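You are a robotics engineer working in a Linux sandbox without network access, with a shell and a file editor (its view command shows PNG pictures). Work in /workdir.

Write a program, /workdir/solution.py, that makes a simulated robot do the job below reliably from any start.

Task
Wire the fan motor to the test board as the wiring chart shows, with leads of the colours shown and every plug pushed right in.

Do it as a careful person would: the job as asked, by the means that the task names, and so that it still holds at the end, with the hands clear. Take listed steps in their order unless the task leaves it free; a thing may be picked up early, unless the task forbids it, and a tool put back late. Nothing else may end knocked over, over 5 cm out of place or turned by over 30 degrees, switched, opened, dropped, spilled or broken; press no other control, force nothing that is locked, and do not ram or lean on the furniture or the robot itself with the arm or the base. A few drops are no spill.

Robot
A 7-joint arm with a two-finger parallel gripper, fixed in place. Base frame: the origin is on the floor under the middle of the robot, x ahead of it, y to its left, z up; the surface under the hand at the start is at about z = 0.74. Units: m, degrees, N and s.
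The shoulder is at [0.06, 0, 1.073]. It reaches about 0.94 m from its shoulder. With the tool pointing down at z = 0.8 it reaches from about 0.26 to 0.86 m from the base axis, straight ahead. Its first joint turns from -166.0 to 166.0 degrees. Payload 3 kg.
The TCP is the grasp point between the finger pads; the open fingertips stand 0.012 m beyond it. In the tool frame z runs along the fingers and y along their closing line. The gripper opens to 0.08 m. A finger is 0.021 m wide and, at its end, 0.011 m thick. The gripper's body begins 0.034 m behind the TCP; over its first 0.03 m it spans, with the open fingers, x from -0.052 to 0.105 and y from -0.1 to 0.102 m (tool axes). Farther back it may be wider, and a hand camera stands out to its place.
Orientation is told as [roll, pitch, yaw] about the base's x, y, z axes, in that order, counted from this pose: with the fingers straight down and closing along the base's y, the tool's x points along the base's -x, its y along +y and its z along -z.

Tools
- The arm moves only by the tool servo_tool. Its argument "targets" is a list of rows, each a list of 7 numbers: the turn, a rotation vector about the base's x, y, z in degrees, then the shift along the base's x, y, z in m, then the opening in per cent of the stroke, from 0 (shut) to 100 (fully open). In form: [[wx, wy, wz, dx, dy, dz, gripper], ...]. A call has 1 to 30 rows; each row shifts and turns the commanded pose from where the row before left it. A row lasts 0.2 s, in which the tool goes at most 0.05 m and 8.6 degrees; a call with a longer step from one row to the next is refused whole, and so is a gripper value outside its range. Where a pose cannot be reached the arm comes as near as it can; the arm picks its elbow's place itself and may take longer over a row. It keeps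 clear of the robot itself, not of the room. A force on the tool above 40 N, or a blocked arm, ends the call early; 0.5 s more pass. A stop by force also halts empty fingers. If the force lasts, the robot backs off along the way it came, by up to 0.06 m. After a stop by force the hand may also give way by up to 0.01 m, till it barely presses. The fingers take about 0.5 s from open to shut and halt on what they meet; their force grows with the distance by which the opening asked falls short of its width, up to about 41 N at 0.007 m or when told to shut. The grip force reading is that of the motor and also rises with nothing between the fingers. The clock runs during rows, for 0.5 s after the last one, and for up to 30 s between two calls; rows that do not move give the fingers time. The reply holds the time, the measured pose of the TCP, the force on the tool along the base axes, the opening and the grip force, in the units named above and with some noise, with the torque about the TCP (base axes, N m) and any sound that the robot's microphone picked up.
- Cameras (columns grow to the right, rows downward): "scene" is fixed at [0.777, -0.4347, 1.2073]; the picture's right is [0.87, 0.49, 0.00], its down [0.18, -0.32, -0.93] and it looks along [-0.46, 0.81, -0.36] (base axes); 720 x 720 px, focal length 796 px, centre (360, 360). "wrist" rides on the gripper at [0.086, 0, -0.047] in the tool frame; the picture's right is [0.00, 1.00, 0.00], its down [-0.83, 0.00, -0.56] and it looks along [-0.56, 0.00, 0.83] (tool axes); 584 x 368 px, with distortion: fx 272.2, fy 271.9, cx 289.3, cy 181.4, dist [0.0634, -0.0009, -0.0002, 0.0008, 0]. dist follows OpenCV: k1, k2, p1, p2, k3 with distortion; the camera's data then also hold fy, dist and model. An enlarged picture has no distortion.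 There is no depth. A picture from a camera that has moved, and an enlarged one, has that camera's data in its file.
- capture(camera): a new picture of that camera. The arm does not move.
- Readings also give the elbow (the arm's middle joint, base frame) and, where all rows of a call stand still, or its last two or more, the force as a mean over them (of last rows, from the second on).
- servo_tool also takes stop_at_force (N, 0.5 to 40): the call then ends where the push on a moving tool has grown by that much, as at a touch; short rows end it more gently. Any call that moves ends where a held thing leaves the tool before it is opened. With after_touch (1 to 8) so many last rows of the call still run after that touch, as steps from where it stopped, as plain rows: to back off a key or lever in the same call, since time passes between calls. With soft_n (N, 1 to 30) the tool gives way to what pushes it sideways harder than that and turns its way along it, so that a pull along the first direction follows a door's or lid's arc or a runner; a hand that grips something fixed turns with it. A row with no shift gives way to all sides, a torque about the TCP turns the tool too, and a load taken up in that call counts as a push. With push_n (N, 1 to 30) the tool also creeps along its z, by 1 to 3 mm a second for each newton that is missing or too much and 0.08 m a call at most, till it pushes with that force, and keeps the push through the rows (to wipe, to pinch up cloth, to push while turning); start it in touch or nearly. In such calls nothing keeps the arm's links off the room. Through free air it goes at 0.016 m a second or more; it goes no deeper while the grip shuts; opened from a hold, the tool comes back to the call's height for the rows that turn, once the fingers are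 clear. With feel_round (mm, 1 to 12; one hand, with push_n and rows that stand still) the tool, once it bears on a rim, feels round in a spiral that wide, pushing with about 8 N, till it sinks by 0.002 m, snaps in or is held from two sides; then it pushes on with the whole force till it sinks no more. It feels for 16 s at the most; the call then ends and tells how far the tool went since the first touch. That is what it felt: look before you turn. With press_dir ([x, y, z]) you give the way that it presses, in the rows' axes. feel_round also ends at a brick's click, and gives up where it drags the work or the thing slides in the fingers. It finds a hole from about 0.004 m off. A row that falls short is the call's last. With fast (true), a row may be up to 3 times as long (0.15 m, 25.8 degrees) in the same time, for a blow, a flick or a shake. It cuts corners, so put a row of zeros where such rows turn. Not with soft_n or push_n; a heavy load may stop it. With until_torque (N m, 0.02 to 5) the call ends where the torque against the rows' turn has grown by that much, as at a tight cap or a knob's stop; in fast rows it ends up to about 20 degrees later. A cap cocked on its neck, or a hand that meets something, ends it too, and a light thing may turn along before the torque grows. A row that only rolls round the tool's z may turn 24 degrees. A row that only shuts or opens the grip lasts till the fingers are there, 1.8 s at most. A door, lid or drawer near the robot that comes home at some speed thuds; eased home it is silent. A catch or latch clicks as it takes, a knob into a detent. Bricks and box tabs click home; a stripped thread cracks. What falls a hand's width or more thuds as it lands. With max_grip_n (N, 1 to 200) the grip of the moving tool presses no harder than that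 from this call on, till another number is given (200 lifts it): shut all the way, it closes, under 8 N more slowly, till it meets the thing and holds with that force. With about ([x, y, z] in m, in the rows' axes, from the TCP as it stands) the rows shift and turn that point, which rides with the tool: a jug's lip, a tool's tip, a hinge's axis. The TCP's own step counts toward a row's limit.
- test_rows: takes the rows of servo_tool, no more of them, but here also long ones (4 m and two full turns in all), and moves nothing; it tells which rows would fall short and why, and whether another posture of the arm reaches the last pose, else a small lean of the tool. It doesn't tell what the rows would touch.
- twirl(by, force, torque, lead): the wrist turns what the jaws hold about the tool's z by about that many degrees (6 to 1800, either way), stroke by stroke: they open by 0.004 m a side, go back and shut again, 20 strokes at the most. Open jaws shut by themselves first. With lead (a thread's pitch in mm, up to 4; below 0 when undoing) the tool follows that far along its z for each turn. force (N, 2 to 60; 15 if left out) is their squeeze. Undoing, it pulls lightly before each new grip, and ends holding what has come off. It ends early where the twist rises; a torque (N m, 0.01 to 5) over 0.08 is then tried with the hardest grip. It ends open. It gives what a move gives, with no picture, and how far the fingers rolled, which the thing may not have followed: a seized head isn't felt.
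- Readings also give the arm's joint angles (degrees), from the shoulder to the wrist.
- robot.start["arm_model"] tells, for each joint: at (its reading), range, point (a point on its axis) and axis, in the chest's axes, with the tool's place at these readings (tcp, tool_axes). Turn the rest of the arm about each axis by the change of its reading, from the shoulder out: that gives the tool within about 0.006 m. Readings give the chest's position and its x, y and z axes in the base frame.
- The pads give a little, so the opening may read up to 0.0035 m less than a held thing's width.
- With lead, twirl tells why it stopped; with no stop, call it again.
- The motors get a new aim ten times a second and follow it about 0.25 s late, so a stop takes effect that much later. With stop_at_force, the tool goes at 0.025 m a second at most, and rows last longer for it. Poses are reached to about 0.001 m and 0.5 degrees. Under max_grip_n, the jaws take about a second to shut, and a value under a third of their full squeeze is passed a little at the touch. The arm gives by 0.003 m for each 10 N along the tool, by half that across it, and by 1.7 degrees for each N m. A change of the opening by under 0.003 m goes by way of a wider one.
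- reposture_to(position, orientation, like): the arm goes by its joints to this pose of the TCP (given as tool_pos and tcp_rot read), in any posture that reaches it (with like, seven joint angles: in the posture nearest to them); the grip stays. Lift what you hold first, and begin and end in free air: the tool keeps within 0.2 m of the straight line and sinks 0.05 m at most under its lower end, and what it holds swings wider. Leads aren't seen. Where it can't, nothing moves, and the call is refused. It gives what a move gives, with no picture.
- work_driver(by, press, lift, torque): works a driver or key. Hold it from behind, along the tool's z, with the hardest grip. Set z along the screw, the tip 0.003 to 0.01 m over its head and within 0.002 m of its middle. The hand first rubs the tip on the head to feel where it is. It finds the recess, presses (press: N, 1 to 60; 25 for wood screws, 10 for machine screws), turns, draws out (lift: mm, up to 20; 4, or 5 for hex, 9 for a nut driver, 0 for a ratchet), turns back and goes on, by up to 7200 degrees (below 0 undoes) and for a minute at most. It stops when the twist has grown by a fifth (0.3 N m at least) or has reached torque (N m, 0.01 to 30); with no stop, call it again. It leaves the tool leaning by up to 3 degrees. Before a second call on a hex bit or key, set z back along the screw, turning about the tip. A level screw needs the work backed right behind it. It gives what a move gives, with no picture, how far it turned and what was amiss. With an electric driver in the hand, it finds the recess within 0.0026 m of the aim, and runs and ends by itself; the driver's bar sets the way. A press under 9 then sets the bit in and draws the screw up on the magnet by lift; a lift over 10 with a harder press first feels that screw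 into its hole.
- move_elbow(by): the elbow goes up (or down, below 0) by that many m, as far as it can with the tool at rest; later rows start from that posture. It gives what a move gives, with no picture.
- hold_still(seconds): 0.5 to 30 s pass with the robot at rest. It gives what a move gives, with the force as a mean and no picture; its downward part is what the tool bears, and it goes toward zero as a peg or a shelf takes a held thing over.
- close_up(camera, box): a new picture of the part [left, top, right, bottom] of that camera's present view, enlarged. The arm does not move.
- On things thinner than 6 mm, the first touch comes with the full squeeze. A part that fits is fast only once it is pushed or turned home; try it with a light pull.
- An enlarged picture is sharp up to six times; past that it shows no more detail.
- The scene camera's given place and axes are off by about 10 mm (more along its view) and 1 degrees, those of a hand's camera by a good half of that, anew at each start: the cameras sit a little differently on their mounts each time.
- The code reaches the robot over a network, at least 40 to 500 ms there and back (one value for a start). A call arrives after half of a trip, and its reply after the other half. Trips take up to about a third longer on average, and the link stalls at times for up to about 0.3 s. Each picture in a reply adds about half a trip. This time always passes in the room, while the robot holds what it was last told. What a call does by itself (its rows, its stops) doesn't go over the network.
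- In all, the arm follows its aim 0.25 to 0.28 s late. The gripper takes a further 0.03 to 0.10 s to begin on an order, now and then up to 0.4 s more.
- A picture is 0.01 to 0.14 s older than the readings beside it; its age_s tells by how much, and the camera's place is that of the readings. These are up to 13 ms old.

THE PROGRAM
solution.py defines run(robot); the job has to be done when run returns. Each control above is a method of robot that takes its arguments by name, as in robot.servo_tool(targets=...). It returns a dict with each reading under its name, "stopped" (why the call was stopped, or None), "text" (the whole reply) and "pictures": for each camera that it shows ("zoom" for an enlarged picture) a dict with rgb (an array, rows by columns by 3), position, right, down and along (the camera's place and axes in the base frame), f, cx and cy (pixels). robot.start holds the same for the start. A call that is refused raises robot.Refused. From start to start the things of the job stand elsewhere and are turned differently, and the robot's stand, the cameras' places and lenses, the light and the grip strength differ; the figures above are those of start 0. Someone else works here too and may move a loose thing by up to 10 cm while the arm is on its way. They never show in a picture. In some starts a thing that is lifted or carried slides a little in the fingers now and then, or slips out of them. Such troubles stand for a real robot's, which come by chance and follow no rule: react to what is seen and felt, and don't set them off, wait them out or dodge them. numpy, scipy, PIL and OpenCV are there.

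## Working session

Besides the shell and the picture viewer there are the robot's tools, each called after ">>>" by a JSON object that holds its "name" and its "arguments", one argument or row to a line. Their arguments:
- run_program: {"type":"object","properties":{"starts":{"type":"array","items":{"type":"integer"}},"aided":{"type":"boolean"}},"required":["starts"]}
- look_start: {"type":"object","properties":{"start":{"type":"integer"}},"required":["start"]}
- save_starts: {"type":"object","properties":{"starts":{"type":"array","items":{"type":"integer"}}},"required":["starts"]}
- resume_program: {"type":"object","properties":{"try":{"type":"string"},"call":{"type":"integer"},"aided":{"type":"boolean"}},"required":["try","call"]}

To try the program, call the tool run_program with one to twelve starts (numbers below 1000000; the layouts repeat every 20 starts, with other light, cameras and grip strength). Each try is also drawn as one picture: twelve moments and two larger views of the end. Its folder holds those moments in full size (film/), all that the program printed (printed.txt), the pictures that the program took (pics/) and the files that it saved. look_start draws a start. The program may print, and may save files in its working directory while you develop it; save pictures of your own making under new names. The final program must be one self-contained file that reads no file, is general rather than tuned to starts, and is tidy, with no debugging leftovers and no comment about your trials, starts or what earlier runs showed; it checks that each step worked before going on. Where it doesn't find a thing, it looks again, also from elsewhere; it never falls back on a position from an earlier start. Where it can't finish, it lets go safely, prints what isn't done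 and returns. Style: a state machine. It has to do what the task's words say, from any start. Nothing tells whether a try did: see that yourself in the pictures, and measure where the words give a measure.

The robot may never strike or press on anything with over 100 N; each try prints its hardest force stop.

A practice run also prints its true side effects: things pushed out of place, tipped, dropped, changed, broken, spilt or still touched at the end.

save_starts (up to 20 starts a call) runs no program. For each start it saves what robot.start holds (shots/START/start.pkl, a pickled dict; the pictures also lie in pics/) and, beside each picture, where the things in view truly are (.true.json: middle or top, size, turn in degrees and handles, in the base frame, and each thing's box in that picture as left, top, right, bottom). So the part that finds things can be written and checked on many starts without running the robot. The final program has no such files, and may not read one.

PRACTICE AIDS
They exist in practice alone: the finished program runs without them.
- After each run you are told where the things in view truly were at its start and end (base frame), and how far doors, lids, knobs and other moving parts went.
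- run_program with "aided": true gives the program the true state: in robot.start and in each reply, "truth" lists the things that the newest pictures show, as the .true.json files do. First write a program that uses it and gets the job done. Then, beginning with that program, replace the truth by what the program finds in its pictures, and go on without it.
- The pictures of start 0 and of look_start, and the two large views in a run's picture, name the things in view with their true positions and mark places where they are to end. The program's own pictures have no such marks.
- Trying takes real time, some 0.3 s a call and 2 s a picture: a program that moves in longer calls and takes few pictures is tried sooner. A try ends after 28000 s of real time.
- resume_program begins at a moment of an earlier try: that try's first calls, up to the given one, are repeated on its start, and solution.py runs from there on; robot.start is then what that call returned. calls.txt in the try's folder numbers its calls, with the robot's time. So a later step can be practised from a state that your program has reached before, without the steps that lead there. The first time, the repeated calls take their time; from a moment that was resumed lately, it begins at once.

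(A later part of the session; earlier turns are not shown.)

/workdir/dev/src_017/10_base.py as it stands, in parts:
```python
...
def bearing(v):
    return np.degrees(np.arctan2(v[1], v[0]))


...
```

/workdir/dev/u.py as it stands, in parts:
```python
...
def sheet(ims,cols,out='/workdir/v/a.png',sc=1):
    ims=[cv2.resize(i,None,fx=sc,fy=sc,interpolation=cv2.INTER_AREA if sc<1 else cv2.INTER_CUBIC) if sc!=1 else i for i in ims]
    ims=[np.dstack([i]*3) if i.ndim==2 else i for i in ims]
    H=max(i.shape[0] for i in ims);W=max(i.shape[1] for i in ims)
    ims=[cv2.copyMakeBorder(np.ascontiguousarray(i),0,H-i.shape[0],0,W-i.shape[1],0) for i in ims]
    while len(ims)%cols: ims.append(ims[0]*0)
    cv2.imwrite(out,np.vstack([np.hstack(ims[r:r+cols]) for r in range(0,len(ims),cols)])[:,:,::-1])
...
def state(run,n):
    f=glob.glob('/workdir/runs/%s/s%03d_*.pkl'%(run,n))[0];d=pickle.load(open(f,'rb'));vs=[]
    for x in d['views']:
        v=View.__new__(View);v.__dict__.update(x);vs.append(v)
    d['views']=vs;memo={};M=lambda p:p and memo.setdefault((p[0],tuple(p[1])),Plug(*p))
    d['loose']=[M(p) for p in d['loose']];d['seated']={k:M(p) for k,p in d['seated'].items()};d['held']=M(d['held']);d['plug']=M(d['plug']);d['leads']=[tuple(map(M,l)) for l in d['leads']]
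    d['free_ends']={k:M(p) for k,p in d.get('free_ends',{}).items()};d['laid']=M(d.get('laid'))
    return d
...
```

```bash
cd /workdir; cat src/30_plugs.py src/40_cables.py; cat dev/u.py dev/ch.py dev/o2.py dev/sm.py dev/lg.sh dev/r
```

```text
# ---------------------------------------------------------------- the plugs

class Plug:
    """A plug: nose is the middle of its body's front, and axis points along its pin."""

    def __init__(self, colour, nose, axis, score=1.0):
        self.colour, self.nose, self.axis, self.score = colour, nose, axis, score

    def at(self, along):
        return self.nose + np.multiply.outer(along, self.axis)

    @property
    def middle(self):
        return self.at(-BODY_LENGTH / 2)

    def hull(self):
        """Points that enclose the coloured part, with a margin."""
        side = unit(np.cross(UP, self.axis))
        ring = np.array([c * side + s * np.cross(self.axis, side) for c, s, _ in map(heading, range(0, 360, 45))])
        return np.vstack([self.at(along) + radius * ring for along, radius in
                          ((0.0015, 0.0078), (-BODY_LENGTH - 0.001, 0.0078), (-TAIL_LENGTH, 0.003))])

    def is_gone(self, views, first, last):
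        """Whether the views show more of the background than of the plug along a stretch of it."""
        side = unit(np.cross(UP, self.axis))
        points = self.at(np.linspace(first, last, 10))[:, None] + np.multiply.outer((-0.002, 0.0, 0.002), side)
        paints = np.array([view.paint_at(points) for view in views])
        return bareness(paints).sum() > paints[..., COLOURS.index(self.colour)].sum() + 6

    def apart_from(self, other):
        return np.linalg.norm(self.middle - other.middle)

    def levelled(self):
        """The same plug, set flat on the bench if it is as good as flat."""
        if self.middle[2] > PLUG_RADIUS + 0.0015 or abs(self.axis[2]) > 0.1:
            return self
        axis = heading(bearing(self.axis))
        middle = self.middle * (1, 1, 0) + PLUG_RADIUS * UP
        return Plug(self.colour, middle + axis * BODY_LENGTH / 2, axis, self.score)


def plug_outline(along, aside, slant=0.0):
    """One inside the coloured part of a plug and zero outside, seen at a slant to its axis."""
    bulge = slant * np.sqrt(np.maximum(PLUG_RADIUS ** 2 - aside ** 2, 0.0))
    radius = np.interp(along + bulge, [-TAIL_LENGTH, -BODY_LENGTH - 0.003, -BODY_LENGTH], [0.002, 0.004, 0.0066])
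    return ramp(np.minimum(radius - np.abs(aside), bulge + 0.0005 - along), -0.001, 0.001)


def discount_tape(views):
    """Yellow stripes that are wider than a cable and run right across the bench are tape."""
    across = np.arange(-0.75, 0.2, 0.001)
    paint = sum(view.paint_at(np.dstack(np.meshgrid(np.linspace(-0.3, -0.02, 57), across, 0.0))) for view in views)
    tape = np.percentile(paint[..., 1] / np.maximum(paint[..., 3], 0.5), 40, axis=1) > 0.3
    tape = ndimage.binary_dilation(ndimage.binary_opening(tape, np.ones(8)), np.ones(7))
    for view in views:
        covered = np.interp(view.ground()[..., 1], across, tape, 0, 0) * view.paint[..., 1]
        view.paint -= covered[..., None] * np.float32([0, 1, 0, 0.65])


def bareness(paint):
    return (paint[..., 3] - paint[..., :3].sum(-1)).clip(0)


@functools.cache
def plug_stencils(cell):
    """For each yaw: weights for a plug's colour, with bare bench on its left or its right, and for its pin."""
    offsets = np.dstack([*np.mgrid[-17:18, -17:18][::-1], np.zeros((35, 35))]).reshape(-1, 3) * cell
    yaws, colours, pins = np.repeat(np.arange(0, 360, 12), 2), [], []
    for yaw, side in zip(yaws, itertools.cycle((1, -1))):
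        along, aside = offsets @ heading(yaw) - BODY_LENGTH / 2, offsets @ heading(yaw + 90)
        window = (np.abs(aside) < 0.011) & (along > -0.044) & (along < 0.007)
        inside = plug_outline(along, aside) * window
        outside = (window - inside) * np.where((along > 0) | (along < -0.03), 2.0, 1.0)
        outside *= np.where(side * aside > PLUG_RADIUS, 0.2, 1.0)
        pin = ramp(-np.abs(aside), -0.003, -0.001) * (along > 0.001) * (along < 0.014)
        colours.append((inside / inside.sum() - outside / outside.sum()) / 2)
        pins.append(pin / pin.sum())
    return yaws, np.float32(colours).T, np.float32(pins).T


def plug_guesses(views):
    """Rough poses where the pictures, laid flat at some height, show the outline of a plug."""
    cell, corner, cells = 0.002, np.array([-0.38, -0.72, 0.0]), (196, 450)
    levels = (0.006, 0.014, 0.024, 0.035, 0.046, 0.057)
    yaws, outlines, pins = plug_stencils(cell)

    def laid_flat(layers, level):
        maps = [view.homography(corner + level * UP, heading(0) * cell, heading(90) * cell) for view in views]
        return np.array([cv2.warpPerspective(layer, h, cells, flags=cv2.INTER_LINEAR | cv2.WARP_INVERSE_MAP)
                         for layer, h in zip(layers, maps)])

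    def patches(flat):
        padded = np.pad(flat, [(17, 17), (17, 17)] + [(0, 0)] * (flat.ndim - 2))
        return np.lib.stride_tricks.sliding_window_view(padded, (35, 35), (0, 1))

    scores, turns = np.zeros((2, len(levels), cells[1], cells[0], 3))
    for level, score, turn in zip(levels, scores, turns):
        paints = laid_flat([view.paint for view in views], level)
        shine = laid_flat([view.shine for view in views], level).sum(0)
        seen, bare = paints[..., :3].sum(0), bareness(paints).sum(0)[..., None]
        signed = (seen - bare) / (seen + bare + 0.7)
        thick = np.nonzero(cv2.GaussianBlur(signed, (0, 0), 1.5) > 0.1)
        fits = patches(signed)[thick].reshape(-1, 35 * 35) @ outlines
        fits += 0.5 * patches(shine / (shine + bare[..., 0] + 0.7))[thick[:2]].reshape(-1, 35 * 35) @ pins
        score[thick], turn[thick] = fits.max(1), yaws[fits.argmax(1)]
    peaks = np.argwhere((scores > 0.4) & (scores == ndimage.maximum_filter(scores, (3, 5, 5, 1))))
    for peak in sorted(map(tuple, peaks), key=lambda peak: -scores[peak])[:30]:
        level, row, col, colour = peak
        middle, axis = corner + [col * cell, row * cell, levels[level]], heading(turns[peak])
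        yield Plug(COLOURS[colour], middle + axis * BODY_LENGTH / 2, axis, scores[peak])


def pin_shown(views, plug):
    """How clearly the views show the shine of a plug's pin."""
    side = unit(np.cross(UP, plug.axis))
    points = plug.at(np.linspace(0.003, 0.013, 6))[:, None] + np.linspace(-0.002, 0.002, 5)[:, None] * side
    shine = sum(view.sample(view.shine, points).max(1).sum() for view in views)
    bare = sum(bareness(view.paint_at(points)).min(1).sum() for view in views)
    return shine / (shine + bare + 2.0)


def fit_plug(views, guess):
    """Move a plug till its outline matches in the nearest views; the score says how well."""
    along, aside = np.meshgrid(np.arange(-0.044, 0.009, 0.002), np.linspace(-0.01, 0.01, 17))
    index = COLOURS.index(guess.colour)
    views = [view for view in views if view.sample(view.clear, guess.at(along[0])).mean() > 0.6]
    views = sorted(views, key=lambda view: np.linalg.norm(view.position - guess.middle))[:6]
    if len(views) < 2:
        return Plug(guess.colour, guess.nose, guess.axis, 0.0)

    def posed(values):
        axis = unit(heading(bearing(guess.axis) + values[3]) + np.tan(np.radians(values[4])) * UP)
        return Plug(guess.colour, guess.middle + values[:3] / 1000 + axis * BODY_LENGTH / 2, axis)

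    def compare(plug):
        for view in views:
            ray = unit(plug.middle - view.position)
            side = np.cross(plug.axis, ray)
            paint = view.paint_at(plug.at(along) + aside[..., None] * unit(side))
            others = np.delete(paint[..., :3], index, -1) @ (1.0, index == 2)
            outline = plug_outline(along, aside, abs(plug.axis @ ray) / np.linalg.norm(side))
            yield paint[..., index], outline, np.maximum(paint[..., 3] - others, paint[..., index])

    def misfit(values):
        errors = [seen - outline + (1 - weight) * (0.7 * outline + 0.15)
                  for seen, outline, weight in compare(posed(values))]
        return np.r_[np.ravel(errors), values[4] / 8]

    def slopes(values):
        return np.column_stack([(misfit(values + step) - misfit(values - step)) / (2 * step.sum())
                                for step in np.diag([0.5, 0.5, 0.7, 1.5, 2.0])])

    plug = posed(least_squares(misfit, np.zeros(5), slopes, x_scale=[1, 1, 1, 3, 3], ftol=1e-3, max_nfev=15).x)
    seen, outline, weight = map(np.array, zip(*compare(plug)))

    def filled(part):
        return ((seen + 0.05) * part).sum() / ((weight + 0.1) * part).sum()

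    body = [filled((outline > 0.9) & (side * aside > 0.002) & (end * (along + 0.013) > 0) & (along > -0.026))
            for side in (1, -1) for end in (1, -1)]
    ahead = filled((outline == 0) & (along > 0.002) & (np.abs(np.abs(aside) - 0.004) < 0.0016))
    neck = filled((outline == 0) & (along < -0.032) & (np.abs(aside) < PLUG_RADIUS + 0.001))
    shape = min(*body, filled((outline > 0.9) & (along < -0.03)) + 0.2) - (ahead + neck) / 2
    plug.score = 0.7 * shape + 0.3 * pin_shown(views, plug)
    return plug


def find_plugs(views, seated, before):
    """The loose plugs in the views, beginning where they were before. What one explains cannot count for another."""
    views, plugs = [view.without(seated) for view in views], []
    for guesses, least in ((before, 0.7), (None, 0.65), (None, 0.45), (before, 0.3)):
        for guess in plug_guesses(views) if guesses is None else guesses:
            body = sum(view.paint_at(guess.at(np.linspace(-0.022, -0.004, 7))).mean(0) for view in views)
            if body[COLOURS.index(guess.colour)] > max(0.5, bareness(body)):
                plug = fit_plug(views, guess)
                if plug.score > least and plug.middle[2] > 0.0025:
                    plugs.append(plug.levelled())
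                    views = [view.without([plug]) for view in views]
    return sorted(plugs, key=lambda plug: -plug.score)


# ---------------------------------------------------------------- the cables

def cable_points(views, place, reach):
    """The points round a place, and before the board, that every view shows on a cable."""
    low = place * (1, 1, 0) + (-reach, -reach, 0.002)
    high = np.minimum(place + (reach, reach, 0.06), (-0.004, np.inf, np.inf))
    points = np.stack(np.meshgrid(*[np.arange(a, b, 0.002) for a, b in zip(low, high)]), -1).reshape(-1, 3)
    paints = np.array([view.paint_at(points) for view in views])
    total = paints.sum(0)
    bare = (paints[..., 3] - paints[..., :3].max(2)).sum(0)
    return points[(total[:, 3] > 1.8) & (bare < 0.2 * total[:, 3]) & (total[:, :3].max(1) > 0.55 * total[:, 3])]


def follow_cable(views, plug, steps):
    """Grow smooth paths from a plug's tail along its colour; after each step yield the paths and their costs."""
    index = COLOURS.index(plug.colour)
    bends = np.radians([angle * heading(360 * k / count)[:2] for angle, count in
                        ((0, 1), (7, 6), (15, 10), (25, 14), (37, 14)) for k in range(count)])
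    paths, costs = plug.at(np.array([[CABLE_STEP, 0.0]]) - TAIL_LENGTH), np.zeros(1)
    for _ in range(steps):
        ahead = unit(paths[:, -1] - paths[:, -2])
        side = unit(np.cross(UP, ahead) + 1e-6)
        ways = unit(ahead[:, None] + np.tan(bends) @ np.stack([side, np.cross(ahead, side)], 1))
        ends = (paths[:, -1:] + CABLE_STEP * ways).reshape(-1, 3)
        paints = np.array([view.paint_at(ends) for view in views])
        bare = (paints[..., 3] - (paints[..., index] + paints[..., :3].max(-1)) / 2).sum(0)
        cost = (costs[:, None] + 1.5 * (bends ** 2).sum(1)).ravel() + (bare + 0.2) / (paints[..., 3].sum(0) + 0.5)
        cost += 0.7 * ends[:, 2].clip(0) + 0.4 * ramp(-ends[:, 2], 0.0, 0.005) + ramp(ends[:, 0], -0.004, 0.0)
        order = np.argsort(cost)[:3000]
        cells = np.round(ends[order] / 0.003) @ (1e6, 1e3, 1) + 1e9 * np.round(ways[..., 0].flat[order])
        best = order[np.sort(np.unique(cells, return_index=True)[1])[:200]]
        paths, costs = np.concatenate([paths[best // len(bends)], ends[best, None]], axis=1), cost[best]
        yield paths, costs


def joining_costs(views, plug, others):
    """For each other plug, the cost of the best two paths from the tails that meet to make one cable's length."""
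    count, joins = round(CABLE_LENGTH / CABLE_STEP), []
    outward = list(follow_cable(views, plug, count))
    for other in others:
        inward, least = list(follow_cable(views, other, count)), np.inf
        for first, second in itertools.product(range(0, count, 2), range(count)):
            excess = (first + second + 1 - count) * CABLE_STEP
            if abs(excess) < 0.025:
                (paths, costs), (other_paths, other_costs) = outward[first], inward[second]
                off = ((paths[:, None, -2:] - other_paths[:, :-3:-1]) ** 2).sum((2, 3)) / 0.0057 ** 2
                least = min(least, (costs[:, None] + other_costs + off).min() + (excess / 0.02) ** 2)
        joins.append(least)
    return np.array(joins)


def other_end(views, seated, expected, plugs, strangers, all_seen):
    """Which plug shares a seated plug's cable: by the cable, and by lying newly near where it is expected."""
    if len(plugs) < 2 and all_seen:
        return plugs[0]
    doubts = joining_costs(views, seated, plugs).clip(0, 20)
    for k, plug in enumerate(plugs):
        doubts[k] += 3 * np.log1p(plug.apart_from(expected) / 0.03)
        doubts[k] += 12 * any(plug.apart_from(stranger) < 0.005 for stranger in strangers)
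    best, second = np.sort(np.r_[doubts, np.inf, np.inf])[:2]
    return plugs[doubts.argmin()] if best < min(second - 1.5, 25 if all_seen else 14) else None


import sys,json,glob,pickle,os,cv2,numpy as np
np.set_printoptions(precision=4,suppress=True,linewidth=200)
def load_src(*skip):
    g={'__name__':'sol'}
    for f in sorted(glob.glob('/workdir/src/*.py')):
        exec(compile(open(f).read(),f,'exec'),g)
    return g
globals().update({k:v for k,v in load_src().items() if not k.startswith('__')})
def pic(f):
    d=json.load(open(f[:-4]+'.json'));d={k:(np.array(v) if isinstance(v,list) else v) for k,v in d.items()}
    d['rgb']=cv2.imread(f)[:,:,::-1].copy();return d
def board_of(run):
    for l in open(run+'/printed.txt'):
        if l.startswith('board ['):
            import re;o,y,m=re.match(r"board (\[.*?\]) (\S+) (\[.*?\])",l).groups();o,y,m=eval(o),eval(y),eval(m);return Frame(o,y),np.array(m)
def view(f,fr=None,m=None):
    if fr is None:
        b=board_of(os.path.dirname(os.path.dirname(f)));fr,m=b if b else (Frame(),np.zeros(6))
    return View(pic(f),fr,m)
def sheet(ims,cols,out='/workdir/v/a.png',sc=1):
    ims=[cv2.resize(i,None,fx=sc,fy=sc,interpolation=cv2.INTER_AREA if sc<1 else cv2.INTER_CUBIC) if sc!=1 else i for i in ims]
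    ims=[np.dstack([i]*3) if i.ndim==2 else i for i in ims]
    H=max(i.shape[0] for i in ims);W=max(i.shape[1] for i in ims)
    ims=[cv2.copyMakeBorder(np.ascontiguousarray(i),0,H-i.shape[0],0,W-i.shape[1],0) for i in ims]
    while len(ims)%cols: ims.append(ims[0]*0)
    cv2.imwrite(out,np.vstack([np.hstack(ims[r:r+cols]) for r in range(0,len(ims),cols)])[:,:,::-1])
def data(run):
    d=pickle.load(open(run+'/data.pkl','rb'));vs=[]
    for x in d['views']:
        v=View.__new__(View);v.__dict__.update(x);vs.append(v)
    d['views']=vs;return d
def truth_plugs(n,d):
    out={}
    for cam in ('scene','wrist'):
        for t in json.load(open('/workdir/shots/%d/pics/000_%s.true.json'%(n%20,cam)))['things']:
            if t['name'].endswith(' plug'):
                p=d['axes'].T@(np.array(t['centre'])-d['origin']);yaw=wrap(90+t['yaw']-np.degrees(np.arctan2(d['axes'][1,0],d['axes'][0,0])))
                out[tuple(t['centre'])]=(t['name'].split()[0],p,yaw)
    return list(out.values())
def state(run,n):
    f=glob.glob('/workdir/runs/%s/s%03d_*.pkl'%(run,n))[0];d=pickle.load(open(f,'rb'));vs=[]
    for x in d['views']:
        v=View.__new__(View);v.__dict__.update(x);vs.append(v)
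    d['views']=vs;memo={};M=lambda p:p and memo.setdefault((p[0],tuple(p[1])),Plug(*p))
    d['loose']=[M(p) for p in d['loose']];d['seated']={k:M(p) for k,p in d['seated'].items()};d['held']=M(d['held']);d['plug']=M(d['plug']);d['leads']=[tuple(map(M,l)) for l in d['leads']]
    d['free_ends']={k:M(p) for k,p in d.get('free_ends',{}).items()};d['laid']=M(d.get('laid'))
    return d
def topx(P):return np.round(np.stack([(.22-P[...,1])/.00125,(.03-P[...,0])/.00125],-1)).astype(np.int32)
def dots(im,P,zmax=.08):
    P=P[np.argsort(P[:,2])];q=topx(P);ok=(q>=0).all(1)&(q[:,0]<im.shape[1])&(q[:,1]<im.shape[0])
    if ok.any():im[q[ok,1],q[ok,0]]=cv2.applyColorMap((P[ok,2]/zmax*255).clip(0,255).astype(np.uint8)[:,None],cv2.COLORMAP_JET)[:,0,::-1]
    return im
from u import *
import time
class J(Job):
    def __init__(s,d):
        s.__dict__.update(d);s.tried=[];s.wires=[Wire(w[0],tuple(w[1:])) for w in d['wires']];discount_tape(s.views)
def show(r,n):
    j=J(state(r,n));t=time.time();j.choose();g=j.grip
    print(r,n,'%.1fs'%(time.time()-t),j.plug.colour,(j.plug.middle*1000).round(),round(bearing(j.plug.axis)),j.wire,'%.2f'%g.cost,g.hold.purpose,g.hold.cost,Rotation.from_matrix(g.pose[1]@TOOL_DOWN).as_euler('xyz',degrees=True).round(),(g.pose[0]*1000).round(1),'%.3f'%g.gap,((g.entry[0]-g.pose[0])*1000).round())
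    return j
from u import *
def ortho(v,z,x0=0.03,x1=-0.36,y0=0.22,y1=-0.76,s=0.00125):
    H=v.homography(np.array([x0,y0,z]),np.array([0,-s,0]),np.array([-s,0,0]))
    n=(int((y0-y1)/s),int((x0-x1)/s))
    im=cv2.warpPerspective(v.rgb,H,n,flags=cv2.INTER_LINEAR|cv2.WARP_INVERSE_MAP)
    ok=np.ones(v.rgb.shape[:2],np.uint8);ok[275:]=0
    m=cv2.warpPerspective(ok,H,n,flags=cv2.INTER_NEAREST|cv2.WARP_INVERSE_MAP)
    Y=y0-s*np.arange(n[0])[None];X=x0-s*np.arange(n[1])[:,None]
    w=m/(1e-3+(Y-v.position[1])**2+0*X)**4
    return im,w
def mosaic(vs,z=0.004,**k):
    o=[ortho(v,z,**k) for v in vs]
    return (sum(i*w[...,None] for i,w in o)/(1e-9+sum(w for i,w in o))[...,None]).astype(np.uint8)
if __name__=='__main__':
  ims=[]
  for r in ['008_start%d'%i for i in range(12,20)]:
    im=mosaic(data('../runs/'+r)['views'][:7])
    cv2.putText(im,r,(3,14),0,.5,(255,0,255),1);ims.append(im)
  sheet(ims,2)
import sys,re
brief='-b' in sys.argv
for r in [a for a in sys.argv[1:] if a!='-b']:
    L=open(r+'/log.txt').read().split('\n');out='';rows=[]
    for i,l in enumerate(L):
        if l.startswith('== ') and ' choose' in l and i+1<len(L):
            if out:rows.append(out)
            out=l.split()[1]+' '+re.sub(r'\s+',' ',L[i+1]).replace('[ ','[').replace('. ',' ').replace('.]',']').replace(' plug in 0.0','').replace('-0 ','0 ')[:130]
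        elif l.startswith('!! depth'):out+=' d%.1f%s%s'%(1000*float(l.split()[2]),'S' if 'snap' in l else '','F' if l.endswith('F') else '')
        elif l.startswith('!! END'):rows.append(out);out=l[3:]
        elif l.startswith('!! #'):out+=' '+l[4:]
        elif l.startswith('!!'):out+=' | '+l[3:70]
    rows.append(out)
    t=[l for l in L if l.startswith('== ')][-1]
    print('#####',r,t,len(rows))
    rows=[o for k,o in enumerate(rows) if not(k and o.split()[1:]==rows[k-1].split()[1:])]
    for o in rows:
        o=o.replace('Setback: ','').replace('the fingers ','').replace('the plug ','').replace('no plug that is still wanted was seen within reach','NOPLUG').replace('did not get down','not down')
        if not brief or '|' in o or 'F' in o or 'END' in o or 'aside' in o or 'SHORT' in o or o.count(' d-')+o.count(' d0')>2:print(o)
#!/bin/bash
# lg.sh run from to
awk -v a=$2 -v b=$3 '/^== /{n=$2} n>=a&&n<=b' /workdir/runs/$1/log.txt | sed 's/stopped in row/STOP/; s/: the force on the tool changed.*//; s/  */ /g; s/\[ /[/g' | cut -c1-${4:-170}
#!/bin/bash
# run python from stdin with u.py available
cd /workdir/dev; exec python3 -
```

```bash
cd /workdir; python3 dev/sm.py -b runs/017* | cut -c1-1500; nproc; free -g
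```

```text
##### runs/017_start133 == 148 withdraw t=1762 real=1391 26
53  red [-75 -220 6] yaw -17 -> (4, 7) cost 1.29 gap 0.017 [0 -6 -17] [-78.7 -219.1 17.2] entry [-1 0 11] | not down round the lead.  ends [ 5.3 99.  99. ]  B7(-75,-219,6;-16)
57  red [-75 -220 6] yaw -16 -> (4, 7) cost 2.13 gap 0.017 [0 -6 -16] [-78.4 -218.8 14 ] entry [-1 0 14] plug in 1.6  F d-7.1  F d-6.4S
104  red [-160 -301 6] yaw -1 -> (1, 5) cost 3.12 gap 0.017 [0 -6 -1] [-163.8 -301.3 17.2] entry [-34 1 11] | not down round the lead.
108  red [-135 -269 6] yaw -22 -> (1, 5) cost 3.15 gap 0.017 [0 -6 -22] [-138.8 -267.3 17.2] entry [17 -10 11] | UNWIND [ 140.   41. -127.  110.   39.   87.  -36.] [ 152.   51. -14  SHORT  land 5 [-134.   -8.    6.] 23  F d-0.3S d-0.4S | UNWIND [116.  45. -63. 125.  61.  44. -33.] [ 29. -39.  22. 148.  1  SHORT  B1(-154,-13,6;28)
127  red [-154 -13 6] yaw 29 -> (1, 5) cost 1.12 gap 0.024 [0 -6 29] [-157.7 -15 17.2] entry [4 2 11] | NOPLUG. | UNWIND [ 32.   8.  46. 131.   5.  59.  31.] [ 90. -30.  -4. 144. -1 | UNWIND [ 47.  21. -47. 119.   2.  61. -46.] [-16. -40.  10. 150.  1
129  red [-154 -13 6] yaw 29 -> (1, 5) cost 1.12 gap 0.024 [0 -6 29] [-157.7 -15 17.2] entry [4 2 11] | NOPLUG. | UNWIND [ 28.  28.  48. 112. -15.  62.  39.] [ 90. -32. -10. 145. -1 | UNWIND [ 42.  35. -39.  98.  13.  66. -45.] [-11. -41.  14. 150.  2
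131  red [-154 -13 6] yaw 29 -> (1, 5) cost 1.12 gap 0.024 [0 -6 29] [-157.7 -15 17.2] entry [4 2 11] | NOPLUG. | UNWIND [ 20.  10.  59. 132.   2.  59.  33.] [ 92. -30.  -6. 144. -1 | UNWIND [ 50.  21. -49. 119.   3.  60. -47.] [-17. -40.  11. 150.  1
133  red [-154 -13 6] yaw 29 -> (1, 5) cost 1.12 gap 0.024 [0 -6 29] [-157.7 -15 17.2] entry [4 2 11] | NOPLUG. | UNWIND [ 28.  28.  49. 112. -15.  63.  39.] [ 88. -32.  -7. 145. -1 | UNWIND [ 41.  33. -37.  99.  12.  66. -45.] [-10. -41.  13. 150.  1
135  red [-154 -13 6] yaw 29 -> (1, 5) cost 1.12 gap 0.024 [0 -6 29] [-157.7 -15 17.2] entry [4 2 11] | NOPLUG. | UNWIND [ 20.   8.  59. 132.   4.  58.  32.] [ 95. -30.  -8. 143. -1  SHORT | UNWIND [ 50.  23. -50. 118.   5.  61. -48.] [-17. -40.  10. 150.  1
137  red [-154 -13 6] yaw 29 -> (1, 5) cost 1.12 gap 0.024 [0 -6 29] [-157.7 -15 17.2] entry [4 2 11] | NOPLUG. | UNWIND [ 30.  29.  48. 110. -16.  63.  40.] [ 88. -31.  -7. 145. -1  SHORT | UNWIND [ 40.  34. -36.  97.  12.  67. -44.] [-11. -41.  13. 150.  1
139  red [-154 -13 6] yaw 29 -> (1, 5) cost 1.12 gap 0.024 [0 -6 29] [-157.7 -15 17.2] entry [4 2 11] | NOPLUG. | UNWIND [ 21.   7.  58. 132.   5.  60.  30.] [ 88. -30.  -2. 143. -1 | UNWIND [ 46.  20. -46. 118.   2.  61. -46.] [-18. -40.  10. 149.  1
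141  red [-154 -13 6] yaw 29 -> (1, 5) cost 1.12 gap 0.024 [0 -6 29] [-157.7 -15 17.2] entry [4 2 11] | NOPLUG. | UNWIND [ 26.  25.  50. 113. -14.  63.  38.] [ 86. -32.  -6. 145. -1 | UNWIND [ 40.  34. -37.  97.  12.  66. -45.] [-12. -41.  13. 150.  1
143  red [-154 -13 6] yaw 29 -> (1, 5) cost 1.12 gap 0.024 [0 -6 29] [-157.7 -15 17.2] entry [4 2 11] | NOPLUG. | UNWIND [ 17.   7.  61. 133.   5.  60.  31.] [ 88. -31.  -3. 144. -1 | UNWIND [ 46.  20. -46. 119.   1.  61. -45.] [-17. -40.  10. 149.  1  SHORT
145  red [-154 -13 6] yaw 29 -> (1, 5) cost 1.12 gap 0.024 [0 -6 29] [-157.7 -15 17.2] entry [4 2 11] | NOPLUG. | UNWIND [ 28.  28.  48. 112. -15.  62.  38.] [ 89. -32. -10. 145. -1 | UNWIND [ 42.  35. -39.  98.  14.  66. -46.] [-11. -40.  13. 150.  1
147  red [-154 -13 6] yaw 29 -> (1, 5) cost 1.12 gap 0.024 [0 -6 29] [-157.7 -15 17.2] entry [4 2 11] | NOPLUG.
END 12 1r0.8(0.1) 2r0.8(-0.5) 3r0.8(-0.5) 4r0.7(-0.8) 5r0.8(-0.6) 6r0.7(-0.6) 7r0.8(-0.1) 8b0.2(-2.8) 10y0.7(-0.2) 11b0.3(-2.2) 12r0.8(-0.5) 13y0.8(-0.3) | Not done: the yellow lead from socket 9 to socket 14.
##### runs/017_start134 == 153 withdraw t=1388 real=1001 15
5  red [-59 -168 6] yaw -13 -> (4, 7) cost 0.00 gap 0.024 [0 -6 -13] [-62.3 -167.5 14 ] entry [-1 0 14]  land 7 [-140. -106.    6.] 19  F d-10.1  F d-1.5S  ends [11.  94.8 99. ]  B4(-118,-112,6;54)
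15  red [-118 -112 6] yaw 55 -> (4, 7) cost 0.35 gap 0.027 [0 -6 47] [-120.5 -114.8 14 ] entry [-1 -1 14]  F d-0.0S d-0.1S
34  red [-80 -78 6] yaw -5 -> (2, 3) cost 0.00 gap 0.024 [0 -6 -5] [-83.8 -77.6 14 ] entry [-1 0 14]  F d-0.4S d-0.5S
62  black [-138 -253 6] yaw 10 -> (8, 11) cost 0.00 gap 0.024 [0 -6 10] [-141.4 -253.4 14 ] entry [-1 0 14]  land 8 [-120. -400.    6.] -23 d-9.8  F d-0.1S  B11(-117,-390,6;-15)
END 14 1r0.8(0.6) 2r0.5(-1.1) 3r0.8(-0.4) 4r0.8(0.1) 5r0.8(-0.0) 6r0.8(-0.2) 7r0.8(-0.5) 8b0.2(0.4) 9y0.7(-0.7) 10y0.8(-0.5) 11b0.5(-1.2) 12r0.6(-0.7) 13y0.5(-1.1) 14y0.6(-0.4)
##### runs/017_start135 == 176 withdraw t=1796 real=1296 19
5  red [-133 -332 6] yaw -14 -> (2, 3) cost 0.00 gap 0.024 [0 -6 -14] [-136.7 -331 14 ] entry [-1 0 14]  land 3 [-178.  -18.    6.] 10 d-3.4 d0.1S | UNWIND [-29.  17.  36. 141. -29.  22.  32.] [-12. -44.  21. 152.  1  SHORT  ends [ 7. 10. 14.]  B2(-197,-23,6;48)
15  red [-198 -24 6] yaw 49 -> (2, 3) cost 2.12 gap 0.017 [0 -6 49] [-200.2 -26.5 17.2] entry [-1 -1 11] d-7.4 d-3.8S | UNWIND [-35.  22.  47. 138. -40.  26.  44.] [ -7. -44.  22. 152.  1  SHORT  SHORT
24  yellow [-53 -392 6] yaw 5 -> (10, 13) cost 0.00 gap 0.024 [0 -6 5] [-56.6 -391.9 14 ] entry [-1 0 14]  land 13 [-140. -350.    6.] 22 d-6.6  F d-0.6S  ends [ 7.9 99.  99. ]  B10(-149,-341,6;65)
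43  black [-111 -244 6] yaw -4 -> (8, 11) cost 0.00 gap 0.024 [0 -6 -4] [-114.4 -243.8 14 ] entry [-1 0 14]  land 11 [-134. -272.    6.] 23 d-5.0 d-0.4S | UNWIND [ 12.  25. -36. 130.  37.  28. -54.] [-42. -40.  10. 151.  1  SHORT  SHORT  B8(-144,-253,6;63)
72  red [-168 -250 6] yaw -113 -> (6, 12) cost 3.09 gap 0.027 [0 -6 59] [-168.2 -250.8 14 ] entry [-1 -1 14] lay aside 2.5  ends [ 5.8 40.6 99. ]  B12(-108,-220,6;-93)
78  red [-109 -220 6] yaw -93 -> (6, 12) cost 2.38 gap 0.024 [0 -6 -93] [-108.4 -217 14 ] entry [0 1 14] | slipped from the fingers.  ends [ 6.1 32.8 99. ]  B12(-92,-223,6;-79)
84  red [-92 -224 6] yaw -80 -> (6, 12) cost 5.21 gap 0.012 [0 -6 -63] [-110.2 -152.9 13.4] entry [3 27 14] lay aside 3.42 | did not close on what they should.  ends [ 5.4 62.7 99. ]  B12(-83,-230,6;-72)
89  red [-84 -230 6] yaw -73 -> (6, 12) cost 4.15 gap 0.016 [0 -6 -53] [-111.6 -162.6 13.4] entry [-3 9 5] lay aside 3.42 | UNWIND [101.  42. -97. 169.  72.  44. -64.] [-33. -42.  13. 151.  1  ends [ 8. 99. 99.]  B12(-174,-232,6;51)
114  yellow [-73 -365 8] yaw 26 -> (9, 14) cost 1.11 gap 0.031 [0 4 10] [-74.3 -365.9 16.6] entry [1 0 14]  F d-3.0S d-3.1S
123  red [-115 -540 6] yaw -17 -> (4, 7) cost 0.00 gap 0.024 [0 -6 -17] [-118.7 -538.7 14 ] entry [-1 0 14]  land 7 [-132. -144.    6.] 13 d-5.3  F d0.0S  ends [ 5.4 99.  99. ]  B4(-134,-165,6;6)
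END 14 1r0.7(0.5) 2r0.7(-0.1) 3r0.7(-0.7) 4r0.7(-0.2) 5r0.7(-0.3) 6r0.7(-0.2) 7r0.8(-0.3) 8b0.3(-0.2) 9y0.7(0.1) 10y0.7(-0.0) 11b0.3(-1.9) 12r0.6(-0.3) 13y0.7(-0.1) 14y0.5(-0.2)
##### runs/017_start136 == 153 withdraw t=1281 real=974 15
15  red [-169 -161 6] yaw -35 -> (2, 3) cost 1.24 gap 0.024 [0 -6 -35] [-172.2 -159.2 17.2] entry [-1 1 11]  F d-0.5S d-0.1S
72  yellow [-108 -421 6] yaw -9 -> (9, 14) cost 0.00 gap 0.024 [0 -6 -9] [-110.9 -420.7 14 ] entry [-1 0 14] d-4.9 d-0.4S  SHORT  SHORT
91  red [-144 -213 6] yaw -27 -> (4, 7) cost 0.02 gap 0.024 [0 -6 -27] [-147.3 -211.8 14 ] entry [-1 1 14]  F d-0.5S d-0.5S
119  red [-94 -8 6] yaw 8 -> (1, 5) cost 1.78 gap 0.034 [0 -6 -16] [-97.5 -8.3 14 ] entry [-1 0 14]  SHORT  land 1 [-114. -152.    6.] -25 d-5.5 d-2.1S  B5(-110,-156,6;-40)
END 14 1r0.7(0.2) 2r0.7(-1.3) 3r0.7(-0.7) 4r0.7(-0.4) 5r0.7(-0.9) 6r0.7(-0.4) 7r0.8(-0.7) 8b0.0(0.0) 9y0.7(-0.7) 10y0.7(-0.2) 11b0.4(-4.2) 12r0.6(-0.4) 13y0.0(0.0) 14y0.0(0.0)
##### runs/017_start137 == 153 withdraw t=1482 real=1032 15
24  red [-55 -322 6] yaw -7 -> (1, 5) cost 0.00 gap 0.024 [0 -6 -7] [-58.6 -321.6 14 ] entry [-1 0 14]  land 5 [-146.  -18.    6.] 21  F d-0.2S d-0.3S  ends [7. 8. 9.]  B1(-149,-25,6;40)
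62  black [-73 -273 6] yaw -9 -> (8, 11) cost 0.00 gap 0.024 [0 -6 -9] [-76.2 -272.6 14 ] entry [-1 0 14]  land 11 [-136. -274.    6.] 23 d-10.9  F d-6.4S  B8(-135,-268,6;35)
91  red [-166 -259 6] yaw -91 -> (6, 12) cost 1.73 gap 0.027 [0 -6 -83] [-166.2 -255.6 14 ] entry [0 1 14] d-5.1 d-1.6S | UNWIND [  92.  -54. -113.  119.  -65.   50.   16.] [-40. -41.  12. 
100  red [-100 -521 6] yaw -5 -> (4, 7) cost 0.00 gap 0.024 [0 -6 -5] [-103.7 -520.7 14 ] entry [-1 0 14]  land 4 [-158. -220.    6.] -18 d-5.8 d-0.6S | UNWIND [-29.  25.  38. 131. -35.  26.  38.] [-12. -44.  22. 152.  1  B7(-166,-220,6;-26)
119  yellow [-80 -124 6] yaw 10 -> (9, 14) cost 1.43 gap 0.020 [0 -6 10] [-83.7 -124.8 14 ] entry [-30 -12 14]  land 14 [-166. -458.    6.] 11 d-10.5  F d-0.9S  B9(-177,-457,6;-2)
129  yellow [-177 -457 6] yaw -3 -> (9, 14) cost 0.00 gap 0.024 [0 -6 -3] [-180.7 -456.9 14 ] entry [-1 0 14] d-7.0  F d-1.5S  P14 0.1  P13 0.1  P12 0.1  P11 0.0  P10 0.2  P9 0.3  P8 0.1  P7 0.2  P6 0.3  P5 0.1  P4 0.3  P3 0.1  P2 0.2  P1 0.2
END 14 1r0.7(-0.2) 2r0.7(-0.9) 3r0.7(-1.1) 4r0.7(-0.8) 5r0.7(-0.6) 6r0.8(-0.5) 7r0.8(-0.6) 8b0.0(0.0) 9y0.7(-0.4) 10y0.7(-0.1) 11b0.3(-4.4) 12r0.6(-0.7) 13y0.6(-0.5) 14y0.0(0.0)
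##### runs/017_start138 == 153 withdraw t=1504 real=1143 15
24  yellow [-61 -117 6] yaw -13 -> (10, 13) cost 0.00 gap 0.024 [0 -6 -13] [-63.9 -116.5 14 ] entry [-1 0 14]  land 13 [-162. -368.    6.] 20  F d-0.3S d-0.5S  ends [ 5.9  6.7 25.1]  B10(-180,-354,6;20)
34  yellow [-180 -355 6] yaw 21 -> (10, 13) cost 1.86 gap 0.017 [0 -6 21] [-183.8 -355.8 17.2] entry [7 12 11]  F d-6.3  F d-6.2S
43  red [-96 -26 6] yaw -8 -> (2, 3) cost 0.00 gap 0.024 [0 -6 -8] [-99.7 -25.8 14 ] entry [-1 0 14]  land 2 [-138. -116.    6.] -13  F d0.1S d0.1S  ends [ 5.5 99.  99. ]  B3(-146,-130,6;-95)
72  red [-144 -119 6] yaw -43 -> (1, 5) cost 0.11 gap 0.024 [0 -6 -43] [-146.6 -116.7 14 ] entry [-1 1 14] d-6.0  F d-0.3S
END 14 1r0.8(-0.1) 2r0.8(-0.1) 3r0.8(-0.1) 4r0.8(-0.5) 5r0.7(-0.4) 6r0.7(-0.5) 7r0.8(-0.5) 8b0.3(-0.3) 9y0.7(-0.4) 10y0.8(-0.3) 11b0.5(-1.5) 12r0.7(-0.3) 13y0.6(-0.7) 14y0.5(-0.1)
##### runs/017_start139 == 159 withdraw t=1344 real=1053 16
5  red [-82 -45 6] yaw -7 -> (2, 3) cost 0.00 gap 0.024 [0 -6 -7] [-85.1 -44.8 14 ] entry [-1 0 14]  land 3 [-138.  -16.    6.] 10  F d-0.8S d-0.7S  ends [ 5.5  8.9 62. ]  B2(-141,-10,6;14)
15  red [-142 -11 6] yaw 15 -> (2, 3) cost 0.82 gap 0.031 [0 -6 31] [-144.7 -11.7 14 ] entry [-1 -1 14]  F d-0.6S d-0.6S
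24  red [-62 -170 6] yaw -5 -> (4, 7) cost 0.00 gap 0.024 [0 -6 -5] [-65 -169.2 14 ] entry [-1 0 14]  land 4 [ -96. -182.    6.] -12  F d-0.7S d-0.7S  ends [ 5.8 99.  99. ]  B7(-88,-175,6;-12)
34  red [-88 -176 6] yaw -13 -> (4, 7) cost 0.00 gap 0.024 [0 -6 -13] [-91.5 -175.2 14 ] entry [-1 0 14]  F d-0.6S d-0.6S
43  red [-114 -330 6] yaw 3 -> (1, 5) cost 0.00 gap 0.024 [0 -6 3] [-117.2 -330 14 ] entry [-1 0 14]  land 5 [-142.  -14.    6.] 22  F d-0.3S d-0.2S  ends [ 6.5 99.  99. ]  B1(-143,-13,6;43)
53  red [-144 -14 6] yaw 44 -> (1, 5) cost 0.81 gap 0.024 [0 -6 44] [-149.9 -19.3 14 ] entry [-1 -1 14] plug in 0.7  F d-0.9S d-0.8S
72  black [-138 -263 6] yaw 37 -> (8, 11) cost 0.06 gap 0.024 [0 -6 37] [-140.6 -264.9 14 ] entry [-1 -1 14]  F d0.1S d0.1S
91  red [-114 -328 6] yaw -18 -> (6, 12) cost 1.60 gap 0.024 [0 -6 -18] [-117.1 -326.6 14 ] entry [-1 0 14] plug in 1.6  F d-5.6 d-1.2S
110  yellow [-60 -345 6] yaw 14 -> (9, 14) cost 0.20 gap 0.027 [0 -6 6] [-63.7 -345.8 14 ] entry [-1 0 14]  F d-0.2S d-0.2S
119  yellow [-148 -441 6] yaw -17 -> (10, 13) cost 3.53 gap 0.016 [0 -6 -14] [-218.5 -418.5 13.4] entry [-1 0 6] lay aside 3.42
END 14 1r0.0(0.0) 2r0.8(-0.5) 3r0.8(-0.6) 4r0.7(-0.7) 5r0.7(-1.0) 6r0.7(-1.1) 7r0.8(-1.2) 8b0.3(-2.3) 9y0.7(-0.3) 10y0.7(-0.4) 11b0.3(-0.1) 12r0.8(-0.4) 13y0.7(-0.4) 14y0.0(0.0)
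##### runs/017_start148 == 153 withdraw t=1314 real=961 15
43  red [-47 -331 6] yaw 2 -> (1, 5) cost 0.17 gap 0.024 [0 -11 2] [-51.4 -330.9 14.8] entry [-3 0 14]  land 5 [-136.  -10.    6.] 22 d-10.3  F d-0.8S  ends [ 6.3 99.  99. ]  B1(-143,-8,6;21)
62  yellow [-151 -399 6] yaw 11 -> (10, 13) cost 0.00 gap 0.024 [0 -6 11] [-154 -399.6 14 ] entry [-1 0 14]  land 13 [-130. -344.    6.] 23 d-6.5  F d-1.3S  ends [ 6.3 99.  99. ]  B10(-141,-321,6;82)
129  yellow [-150 -458 6] yaw 40 -> (9, 14) cost 1.08 gap 0.024 [0 -6 40] [-155.9 -463.4 14 ] entry [-6 -5 14] plug in 0.7  F d-1.7  F d1.7S  P14 0.1  P13 0.1  P12 0.4  P11 0.0  P10 0.2  P9 0.1  P8 -0.0  P7 0.1  P6 0.2  P5 0.4  P4 0.1  P3 0.3  P2 0.1  P1 0.3
END 14 1r0.8(-0.1) 2r0.5(-0.7) 3r0.8(-0.5) 4r0.8(-0.7) 5r0.7(-0.4) 6r0.8(-0.4) 7r0.8(-0.3) 8b0.2(-0.6) 9y0.8(-0.5) 10y0.8(-0.6) 11b0.6(-0.6) 12r0.6(-0.4) 13y0.6(-0.8) 14y0.6(-0.4)
2
               total        used        free      shared  buff/cache   available
Mem:               3           0           2           0           0           3
Swap:              0           0           0
```

```bash
cd /workdir; cat > dev/lands.py <<'E'
import sys,re,glob,pickle,numpy as np
rows=[]
for r in sys.argv[1:]:
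    L=open(r+'/log.txt').read().split('\n')
    S=pickle.load(open(sorted(glob.glob(r+'/s*_survey.pkl'))[0],'rb'))['sockets']
    cur=None
    for l in L:
        m=re.match(r'!! # land (\d+) \[(.*?)\] (\S+)',l)
        if m:
            cur=(int(m[1]),[float(v) for v in m[2].split()],float(m[3]))
        m=re.match(r'!! # B(\d+)\((\S+),(\S+),(\S+);(\S+)\)(\??)',l)
        if m and cur:
            here=S[cur[0]][0][1]*1000
            rows.append((cur[1][1]-here,cur[1][0],cur[2],int(m[2])-cur[1][0],int(m[3])-cur[1][1],int(m[4]),int(m[5]),cur[0],r[5:]+m[6]));cur=None
rows.sort()
import matplotlib
E
cat >> dev/lands.py <<'E'
E
sed -i 's/^import matplotlib//' dev/lands.py
cat >> dev/lands.py <<'E'
for lo,hi in ((-400,-150),(-150,-110),(-110,-80),(-80,-50),(-50,0),(0,50),(50,80),(80,110),(110,150),(150,400)):
    R=[q for q in rows if lo<=q[0]<hi]
    print(lo,hi,len(R),' '.join('%d/%d'%(q[6],q[1]) for q in R))
E
python3 dev/lands.py runs/01[3457]_*
```

```text
-400 -150 12 -57/-122 -24/-86 -28/-118 -28/-86 -25/-90 -86/-96 3/-110 -55/-110 -49/-110 -23/-114 -40/-114 -18/-116
-150 -110 26 -23/-120 -19/-120 -21/-94 -26/-116 -8/-124 -36/-128 -15/-120 -23/-132 -36/-140 -8/-110 -33/-134 -35/-138 -40/-144 -52/-138 -13/-134 -54/-140 -43/-142 -48/-138 -9/-154 -39/-158 -34/-122 -26/-160 -23/-140 -22/-104 -27/-140 -34/-156
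-110 -80 18 -23/-110 -17/-140 -26/-158 -17/-154 -52/-132 -25/-96 -17/-86 -63/-154 -24/-156 -15/-154 -25/-166 -23/-138 -63/-164 -91/-156 -13/-144 -20/-138 -49/-138 -78/-162
-80 -50 6 -95/-138 -112/-160 -17/-152 -32/-136 -12/-96 -20/-146
-50 0 2 -5/-86 -4/-158
0 50 2 38/-86 34/-86
50 80 23 48/-178 30/-138 14/-138 15/-138 16/-138 13/-136 30/-144 18/-138 13/-140 38/-178 3/-168 40/-158 44/-160 21/-158 30/-184 53/-130 15/-160 9/-176 -2/-166 -12/-184 6/-168 31/-152 6/-132
80 110 2 30/-176 40/-148
110 150 51 73/-140 54/-140 20/-162 11/-86 36/-142 29/-140 62/-128 41/-148 40/-146 46/-144 24/-94 52/-134 44/-142 43/-142 26/-142 38/-142 12/-88 37/-140 65/-140 64/-134 63/-134 64/-138 20/-134 37/-136 34/-136 64/-136 21/-136 36/-136 33/-136 34/-136 35/-136 65/-136 35/-136 59/-134 63/-134 64/-134 28/-134 37/-134 61/-134 51/-90 69/-134 63/-134 63/-134 15/-118 82/-130 82/-130 36/-128 47/-126 8/-106 49/-122 13/-120
150 400 13 33/-118 35/-118 28/-118 17/-120 18/-118 13/-112 25/-86 -2/-86 41/-92 18/-96 41/-100 24/-104 13/-86
```

```bash
cd /workdir; dev/r <<'E'
import pickle,numpy as np,glob,re
s=pickle.load(open('../shots/0/start.pkl','rb'))
m=s['arm_model']
print([ (j['range']) for j in (m['joints'] if 'joints' in m else m)] if True else 0)
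for r in sorted(glob.glob('../runs/01[457]_*')):
    d=pickle.load(open(sorted(glob.glob(r+'/s*_survey.pkl'))[0],'rb'))
    L=open(r+'/log.txt').read()
    lifts=[int(x) for x in re.findall(r'== (\d+) lift',L)]
    q=[]
    for l in open(r+'/joints.txt'):
        n=int(l.split()[0])
        if n in lifts:
            a=re.findall(r'\[(.*?)\]',l);p=np.array(a[0].split(),float);j=np.array(a[1].split(),float)
            if 100<p[2]<140:q.append(j)
    q=np.array(q)
    print(r[8:],d['origin'][:2].round(2),round(np.degrees(np.arctan2(d['axes'][1,0],d['axes'][0,0]))),'q6',q[:,5].min(),q[:,5].max(),'q4',q[:,3].min(),q[:,3].max())
E
dev/lg.sh 017_start133 108 112 200
```

```text
== 108 choose t=893 real=720
 red [-135. -269. 6.] yaw -22 -> (1, 5) cost 3.15 gap 0.017 [-0. -6. -22.] [-138.8 -267.3 17.2] entry [17. -10. 11.] plug in 0.0
== 109 approach t=893 real=726
 t902 p [-119.6 -274.5 103.7] aim-p [-1.9 -2.9 1.3] [0.1 -5.9 -22.2] F [-0.1 -0.7 -0.2] op 0.0793 0.0 
== 110 reach t=902 real=729
 t904 p [-119.3 -274.7 76.7] aim-p [-2.2 -2.8 1.3] [0.1 -5.7 -22.2] F [0.3 -0.4 -0.4] op 0.0 30.5 
 t906 p [-121.1 -278.8 28.4] aim-p [-2.5 -1.4 0.9] [0.1 -5.7 -22.2] F [0.5 0.5 0.3] op 0.0 31.0 
 t908 p [-138.5 -267.9 27.1] aim-p [-2.8 -0.8 1.8] [0.1 -5.7 -22.1] F [0.4 -0.4 0.7] op 0.0 30.8 
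 t909 p [-138.5 -267.9 27.1] aim-p [-2.9 -0.7 1.8] [0.1 -5.7 -22.1] F [0. -0.1 -0.1] op 0.017 0.1 
 t910 p [-137.9 -267.2 17.8] aim-p [-3.7 -0.7 1.2] [0. -5.7 -22.2] F [0.3 -0.4 1.8] op 0.017 0.0 
== 111 take t=910 real=736
 t912 p [-138.9 -267. 17.8] aim-p [-2.8 -1. 1.2] [0. -5.7 -22.2] F [0.3 -0.1 2. ] op 0.0115 13.0 
 t913 p [-138.9 -267. 17.8] aim-p [-2.8 -1. 1.2] [0. -5.7 -22.2] F [-0.1 -0.2 3. ] op 0.0107 35.4 
== 112 lift t=913 real=740
 t914 p [-138.1 -266.2 37.8] aim-p [-3.5 -1.8 1.2] [-0. -5.7 -22.1] F [-0.3 -0.7 -1.2] op 0.0107 35.9 
 t918 p [-139. -266.3 118.4] aim-p [-2.7 -1.6 1.6] [-0.1 28. -22.4] F [1.3 0.6 -1.6] op 0.0107 35.6 
 t919 p [-137.1 -265.8 127.8] aim-p [0. 0. 0.] [-0.2 28.1 -21.4] F [2.9 0.8 -2.4] op 0.0107 35.5 STOP 2
 t921 p [-136.9 -265.5 131.7] aim-p [0. 0. 0.] [-0.3 27.9 -21.5] F [5.2 1.6 -4. ] op 0.0107 36.0 STOP 1
 t923 p [-91.6 -268.6 121. ] aim-p [1.6 0.6 -1. ] [0. -31.5 -21.5] F [1.1 0.1 -0.1] op 0.0107 35.5 
 t932 p [-90.7 -269. 321.5] aim-p [0.7 1. -1.5] [-0.5 -31.7 -10.5] F [0.1 -0.4 -0.2] op 0.0107 35.5 
 t941 p [-91.8 -269.3 531.4] aim-p [1.8 1.4 -1.4] [-0.1 -11.7 0.2] F [-0.1 -0.2 -0.1] op 0.0107 35.5 
 t942 p [-202.8 -249.8 591.6] aim-p [1.2 0.8 -1.4] [-0.1 -11.8 0.2] F [-0.1 -0.1 -0.8] op 0.0107 36.0 
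 t946 p [-202.6 -249.9 591.5] aim-p [1.1 1. -1.3] [-0.1 -11.8 0.2] F [0.1 0. -0.5] op 0.0107 35.6 
!! UNWIND [140. 41. -127. 110. 39. 87. -36.] [152. 51. -146. 114. 35. 100. -38.]Traceback (most recent call last):
  File "<stdin>", line 4, in <module>
TypeError: string indices must be integers, not 'str'
```

```bash
cd /workdir; dev/r <<'E'
import pickle,numpy as np,glob,re
s=pickle.load(open('../shots/0/start.pkl','rb'))
m=s['arm_model']
print(str(m)[:900])
for r in sorted(glob.glob('../runs/01[457]_*')):
    d=pickle.load(open(sorted(glob.glob(r+'/s*_survey.pkl'))[0],'rb'))
    L=open(r+'/log.txt').read()
    lifts=[int(x) for x in re.findall(r'== (\d+) lift',L)]
    q=[]
    for l in open(r+'/joints.txt'):
        n=int(l.split()[0])
        if n in lifts:
            a=re.findall(r'\[(.*?)\]',l);p=np.array(a[0].split(),float);j=np.array(a[1].split(),float)
            if 100<p[2]<140:q.append(j)
    q=np.array(q)
    print(r[8:],d['origin'][:2].round(2),round(np.degrees(np.arctan2(d['axes'][1,0],d['axes'][0,0]))),'q6',q[:,5].min(),q[:,5].max(),'q4',q[:,3].min(),q[:,3].max())
E
```

```text
{'at': [53.98, -20.0, 1.69, 126.55, 0.61, 73.45, 55.41], 'range': [[-164.0, 164.0], [-99.0, 99.0], [-164.0, 164.0], [6.0, 174.0], [-164.0, 164.0], [-33.0, 179.0], [-209.0, 119.0]], 'point': [[0.06, 0.0, 0.0], [0.06, 0.0, 0.0], [-0.0036, -0.0874, 0.2969], [0.04, -0.0233, 0.3251], [0.2617, 0.2995, 0.2948], [0.2617, 0.2995, 0.2948], [0.3116, 0.372, 0.1878]], 'axis': [[0.0, 0.0, 1.0], [-0.8088, 0.588, 0.0], [-0.2011, -0.2767, 0.9397], [-0.8248, 0.5653, -0.0101], [0.5443, 0.7891, -0.2849], [-0.8232, 0.5678, 0.0], [0.0, 0.0, -1.0]], 'slides': [False, False, False, False, False, False, False], 'tcp': [0.3116, 0.372, 0.0878], 'tool_axes': [[-1.0, 0.0001, 0.0], [0.0001, 1.0, 0.0], [0.0, 0.0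, -1.0]]}
014_start124 [0.36 0.67] 45 q6 74.0 82.0 q4 78.0 100.0
014_start125 [0.36 0.74] 45 q6 80.0 102.0 q4 26.0 85.0
014_start126 [0.39 0.56] 45 q6 68.0 75.0 q4 86.0 108.0
014_start140 [0.32 0.56] 45 q6 59.0 77.0 q4 94.0 128.0
015_start127 [0.32 0.56] 45 q6 54.0 69.0 q4 113.0 124.0
015_start128 [0.43 0.67] 45 q6 81.0 90.0 q4 69.0 88.0
015_start129 [0.36 0.53] 45 q6 55.0 70.0 q4 105.0 128.0
015_start130 [0.25 0.7 ] 45 q6 68.0 77.0 q4 79.0 114.0
015_start131 [0.29 0.6 ] 45 q6 62.0 70.0 q4 108.0 128.0
015_start132 [0.32 0.56] 45 q6 58.0 69.0 q4 111.0 125.0
017_start133 [0.32 0.56] 45 q6 -19.0 78.0 q4 90.0 154.0
017_start134 [0.32 0.7 ] 45 q6 70.0 83.0 q4 74.0 107.0
017_start135 [0.58 0.17] 0 q6 60.0 68.0 q4 108.0 138.0
017_start136 [0.36 0.74] 45 q6 74.0 90.0 q4 57.0 99.0
017_start137 [0.63 0.22] 0 q6 61.0 70.0 q4 105.0 130.0
017_start138 [0.36 0.6 ] 45 q6 70.0 83.0 q4 79.0 110.0
017_start139 [0.25 0.63] 45 q6 63.0 69.0 q4 105.0 123.0
017_start148 [0.43 0.67] 45 q6 76.0 87.0 q4 69.0 89.0
```

```bash
cd /workdir; dev/r <<'E'
from o2 import *
d=state('017_start133',128)
print(len(d['views']),[(p.colour,(p.middle*1000).round(),round(bearing(p.axis)),round(p.score,2)) for p in d['loose']])
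vs=sorted(d['views'][:7],key=lambda v:abs(v.position[1]+0.27))[:4]
sheet([v.rgb for v in vs],2,sc=1.4)
E
```

```text
14 [('yellow', array([-87., -56.,  13.]), 104, np.float64(0.66))]
```

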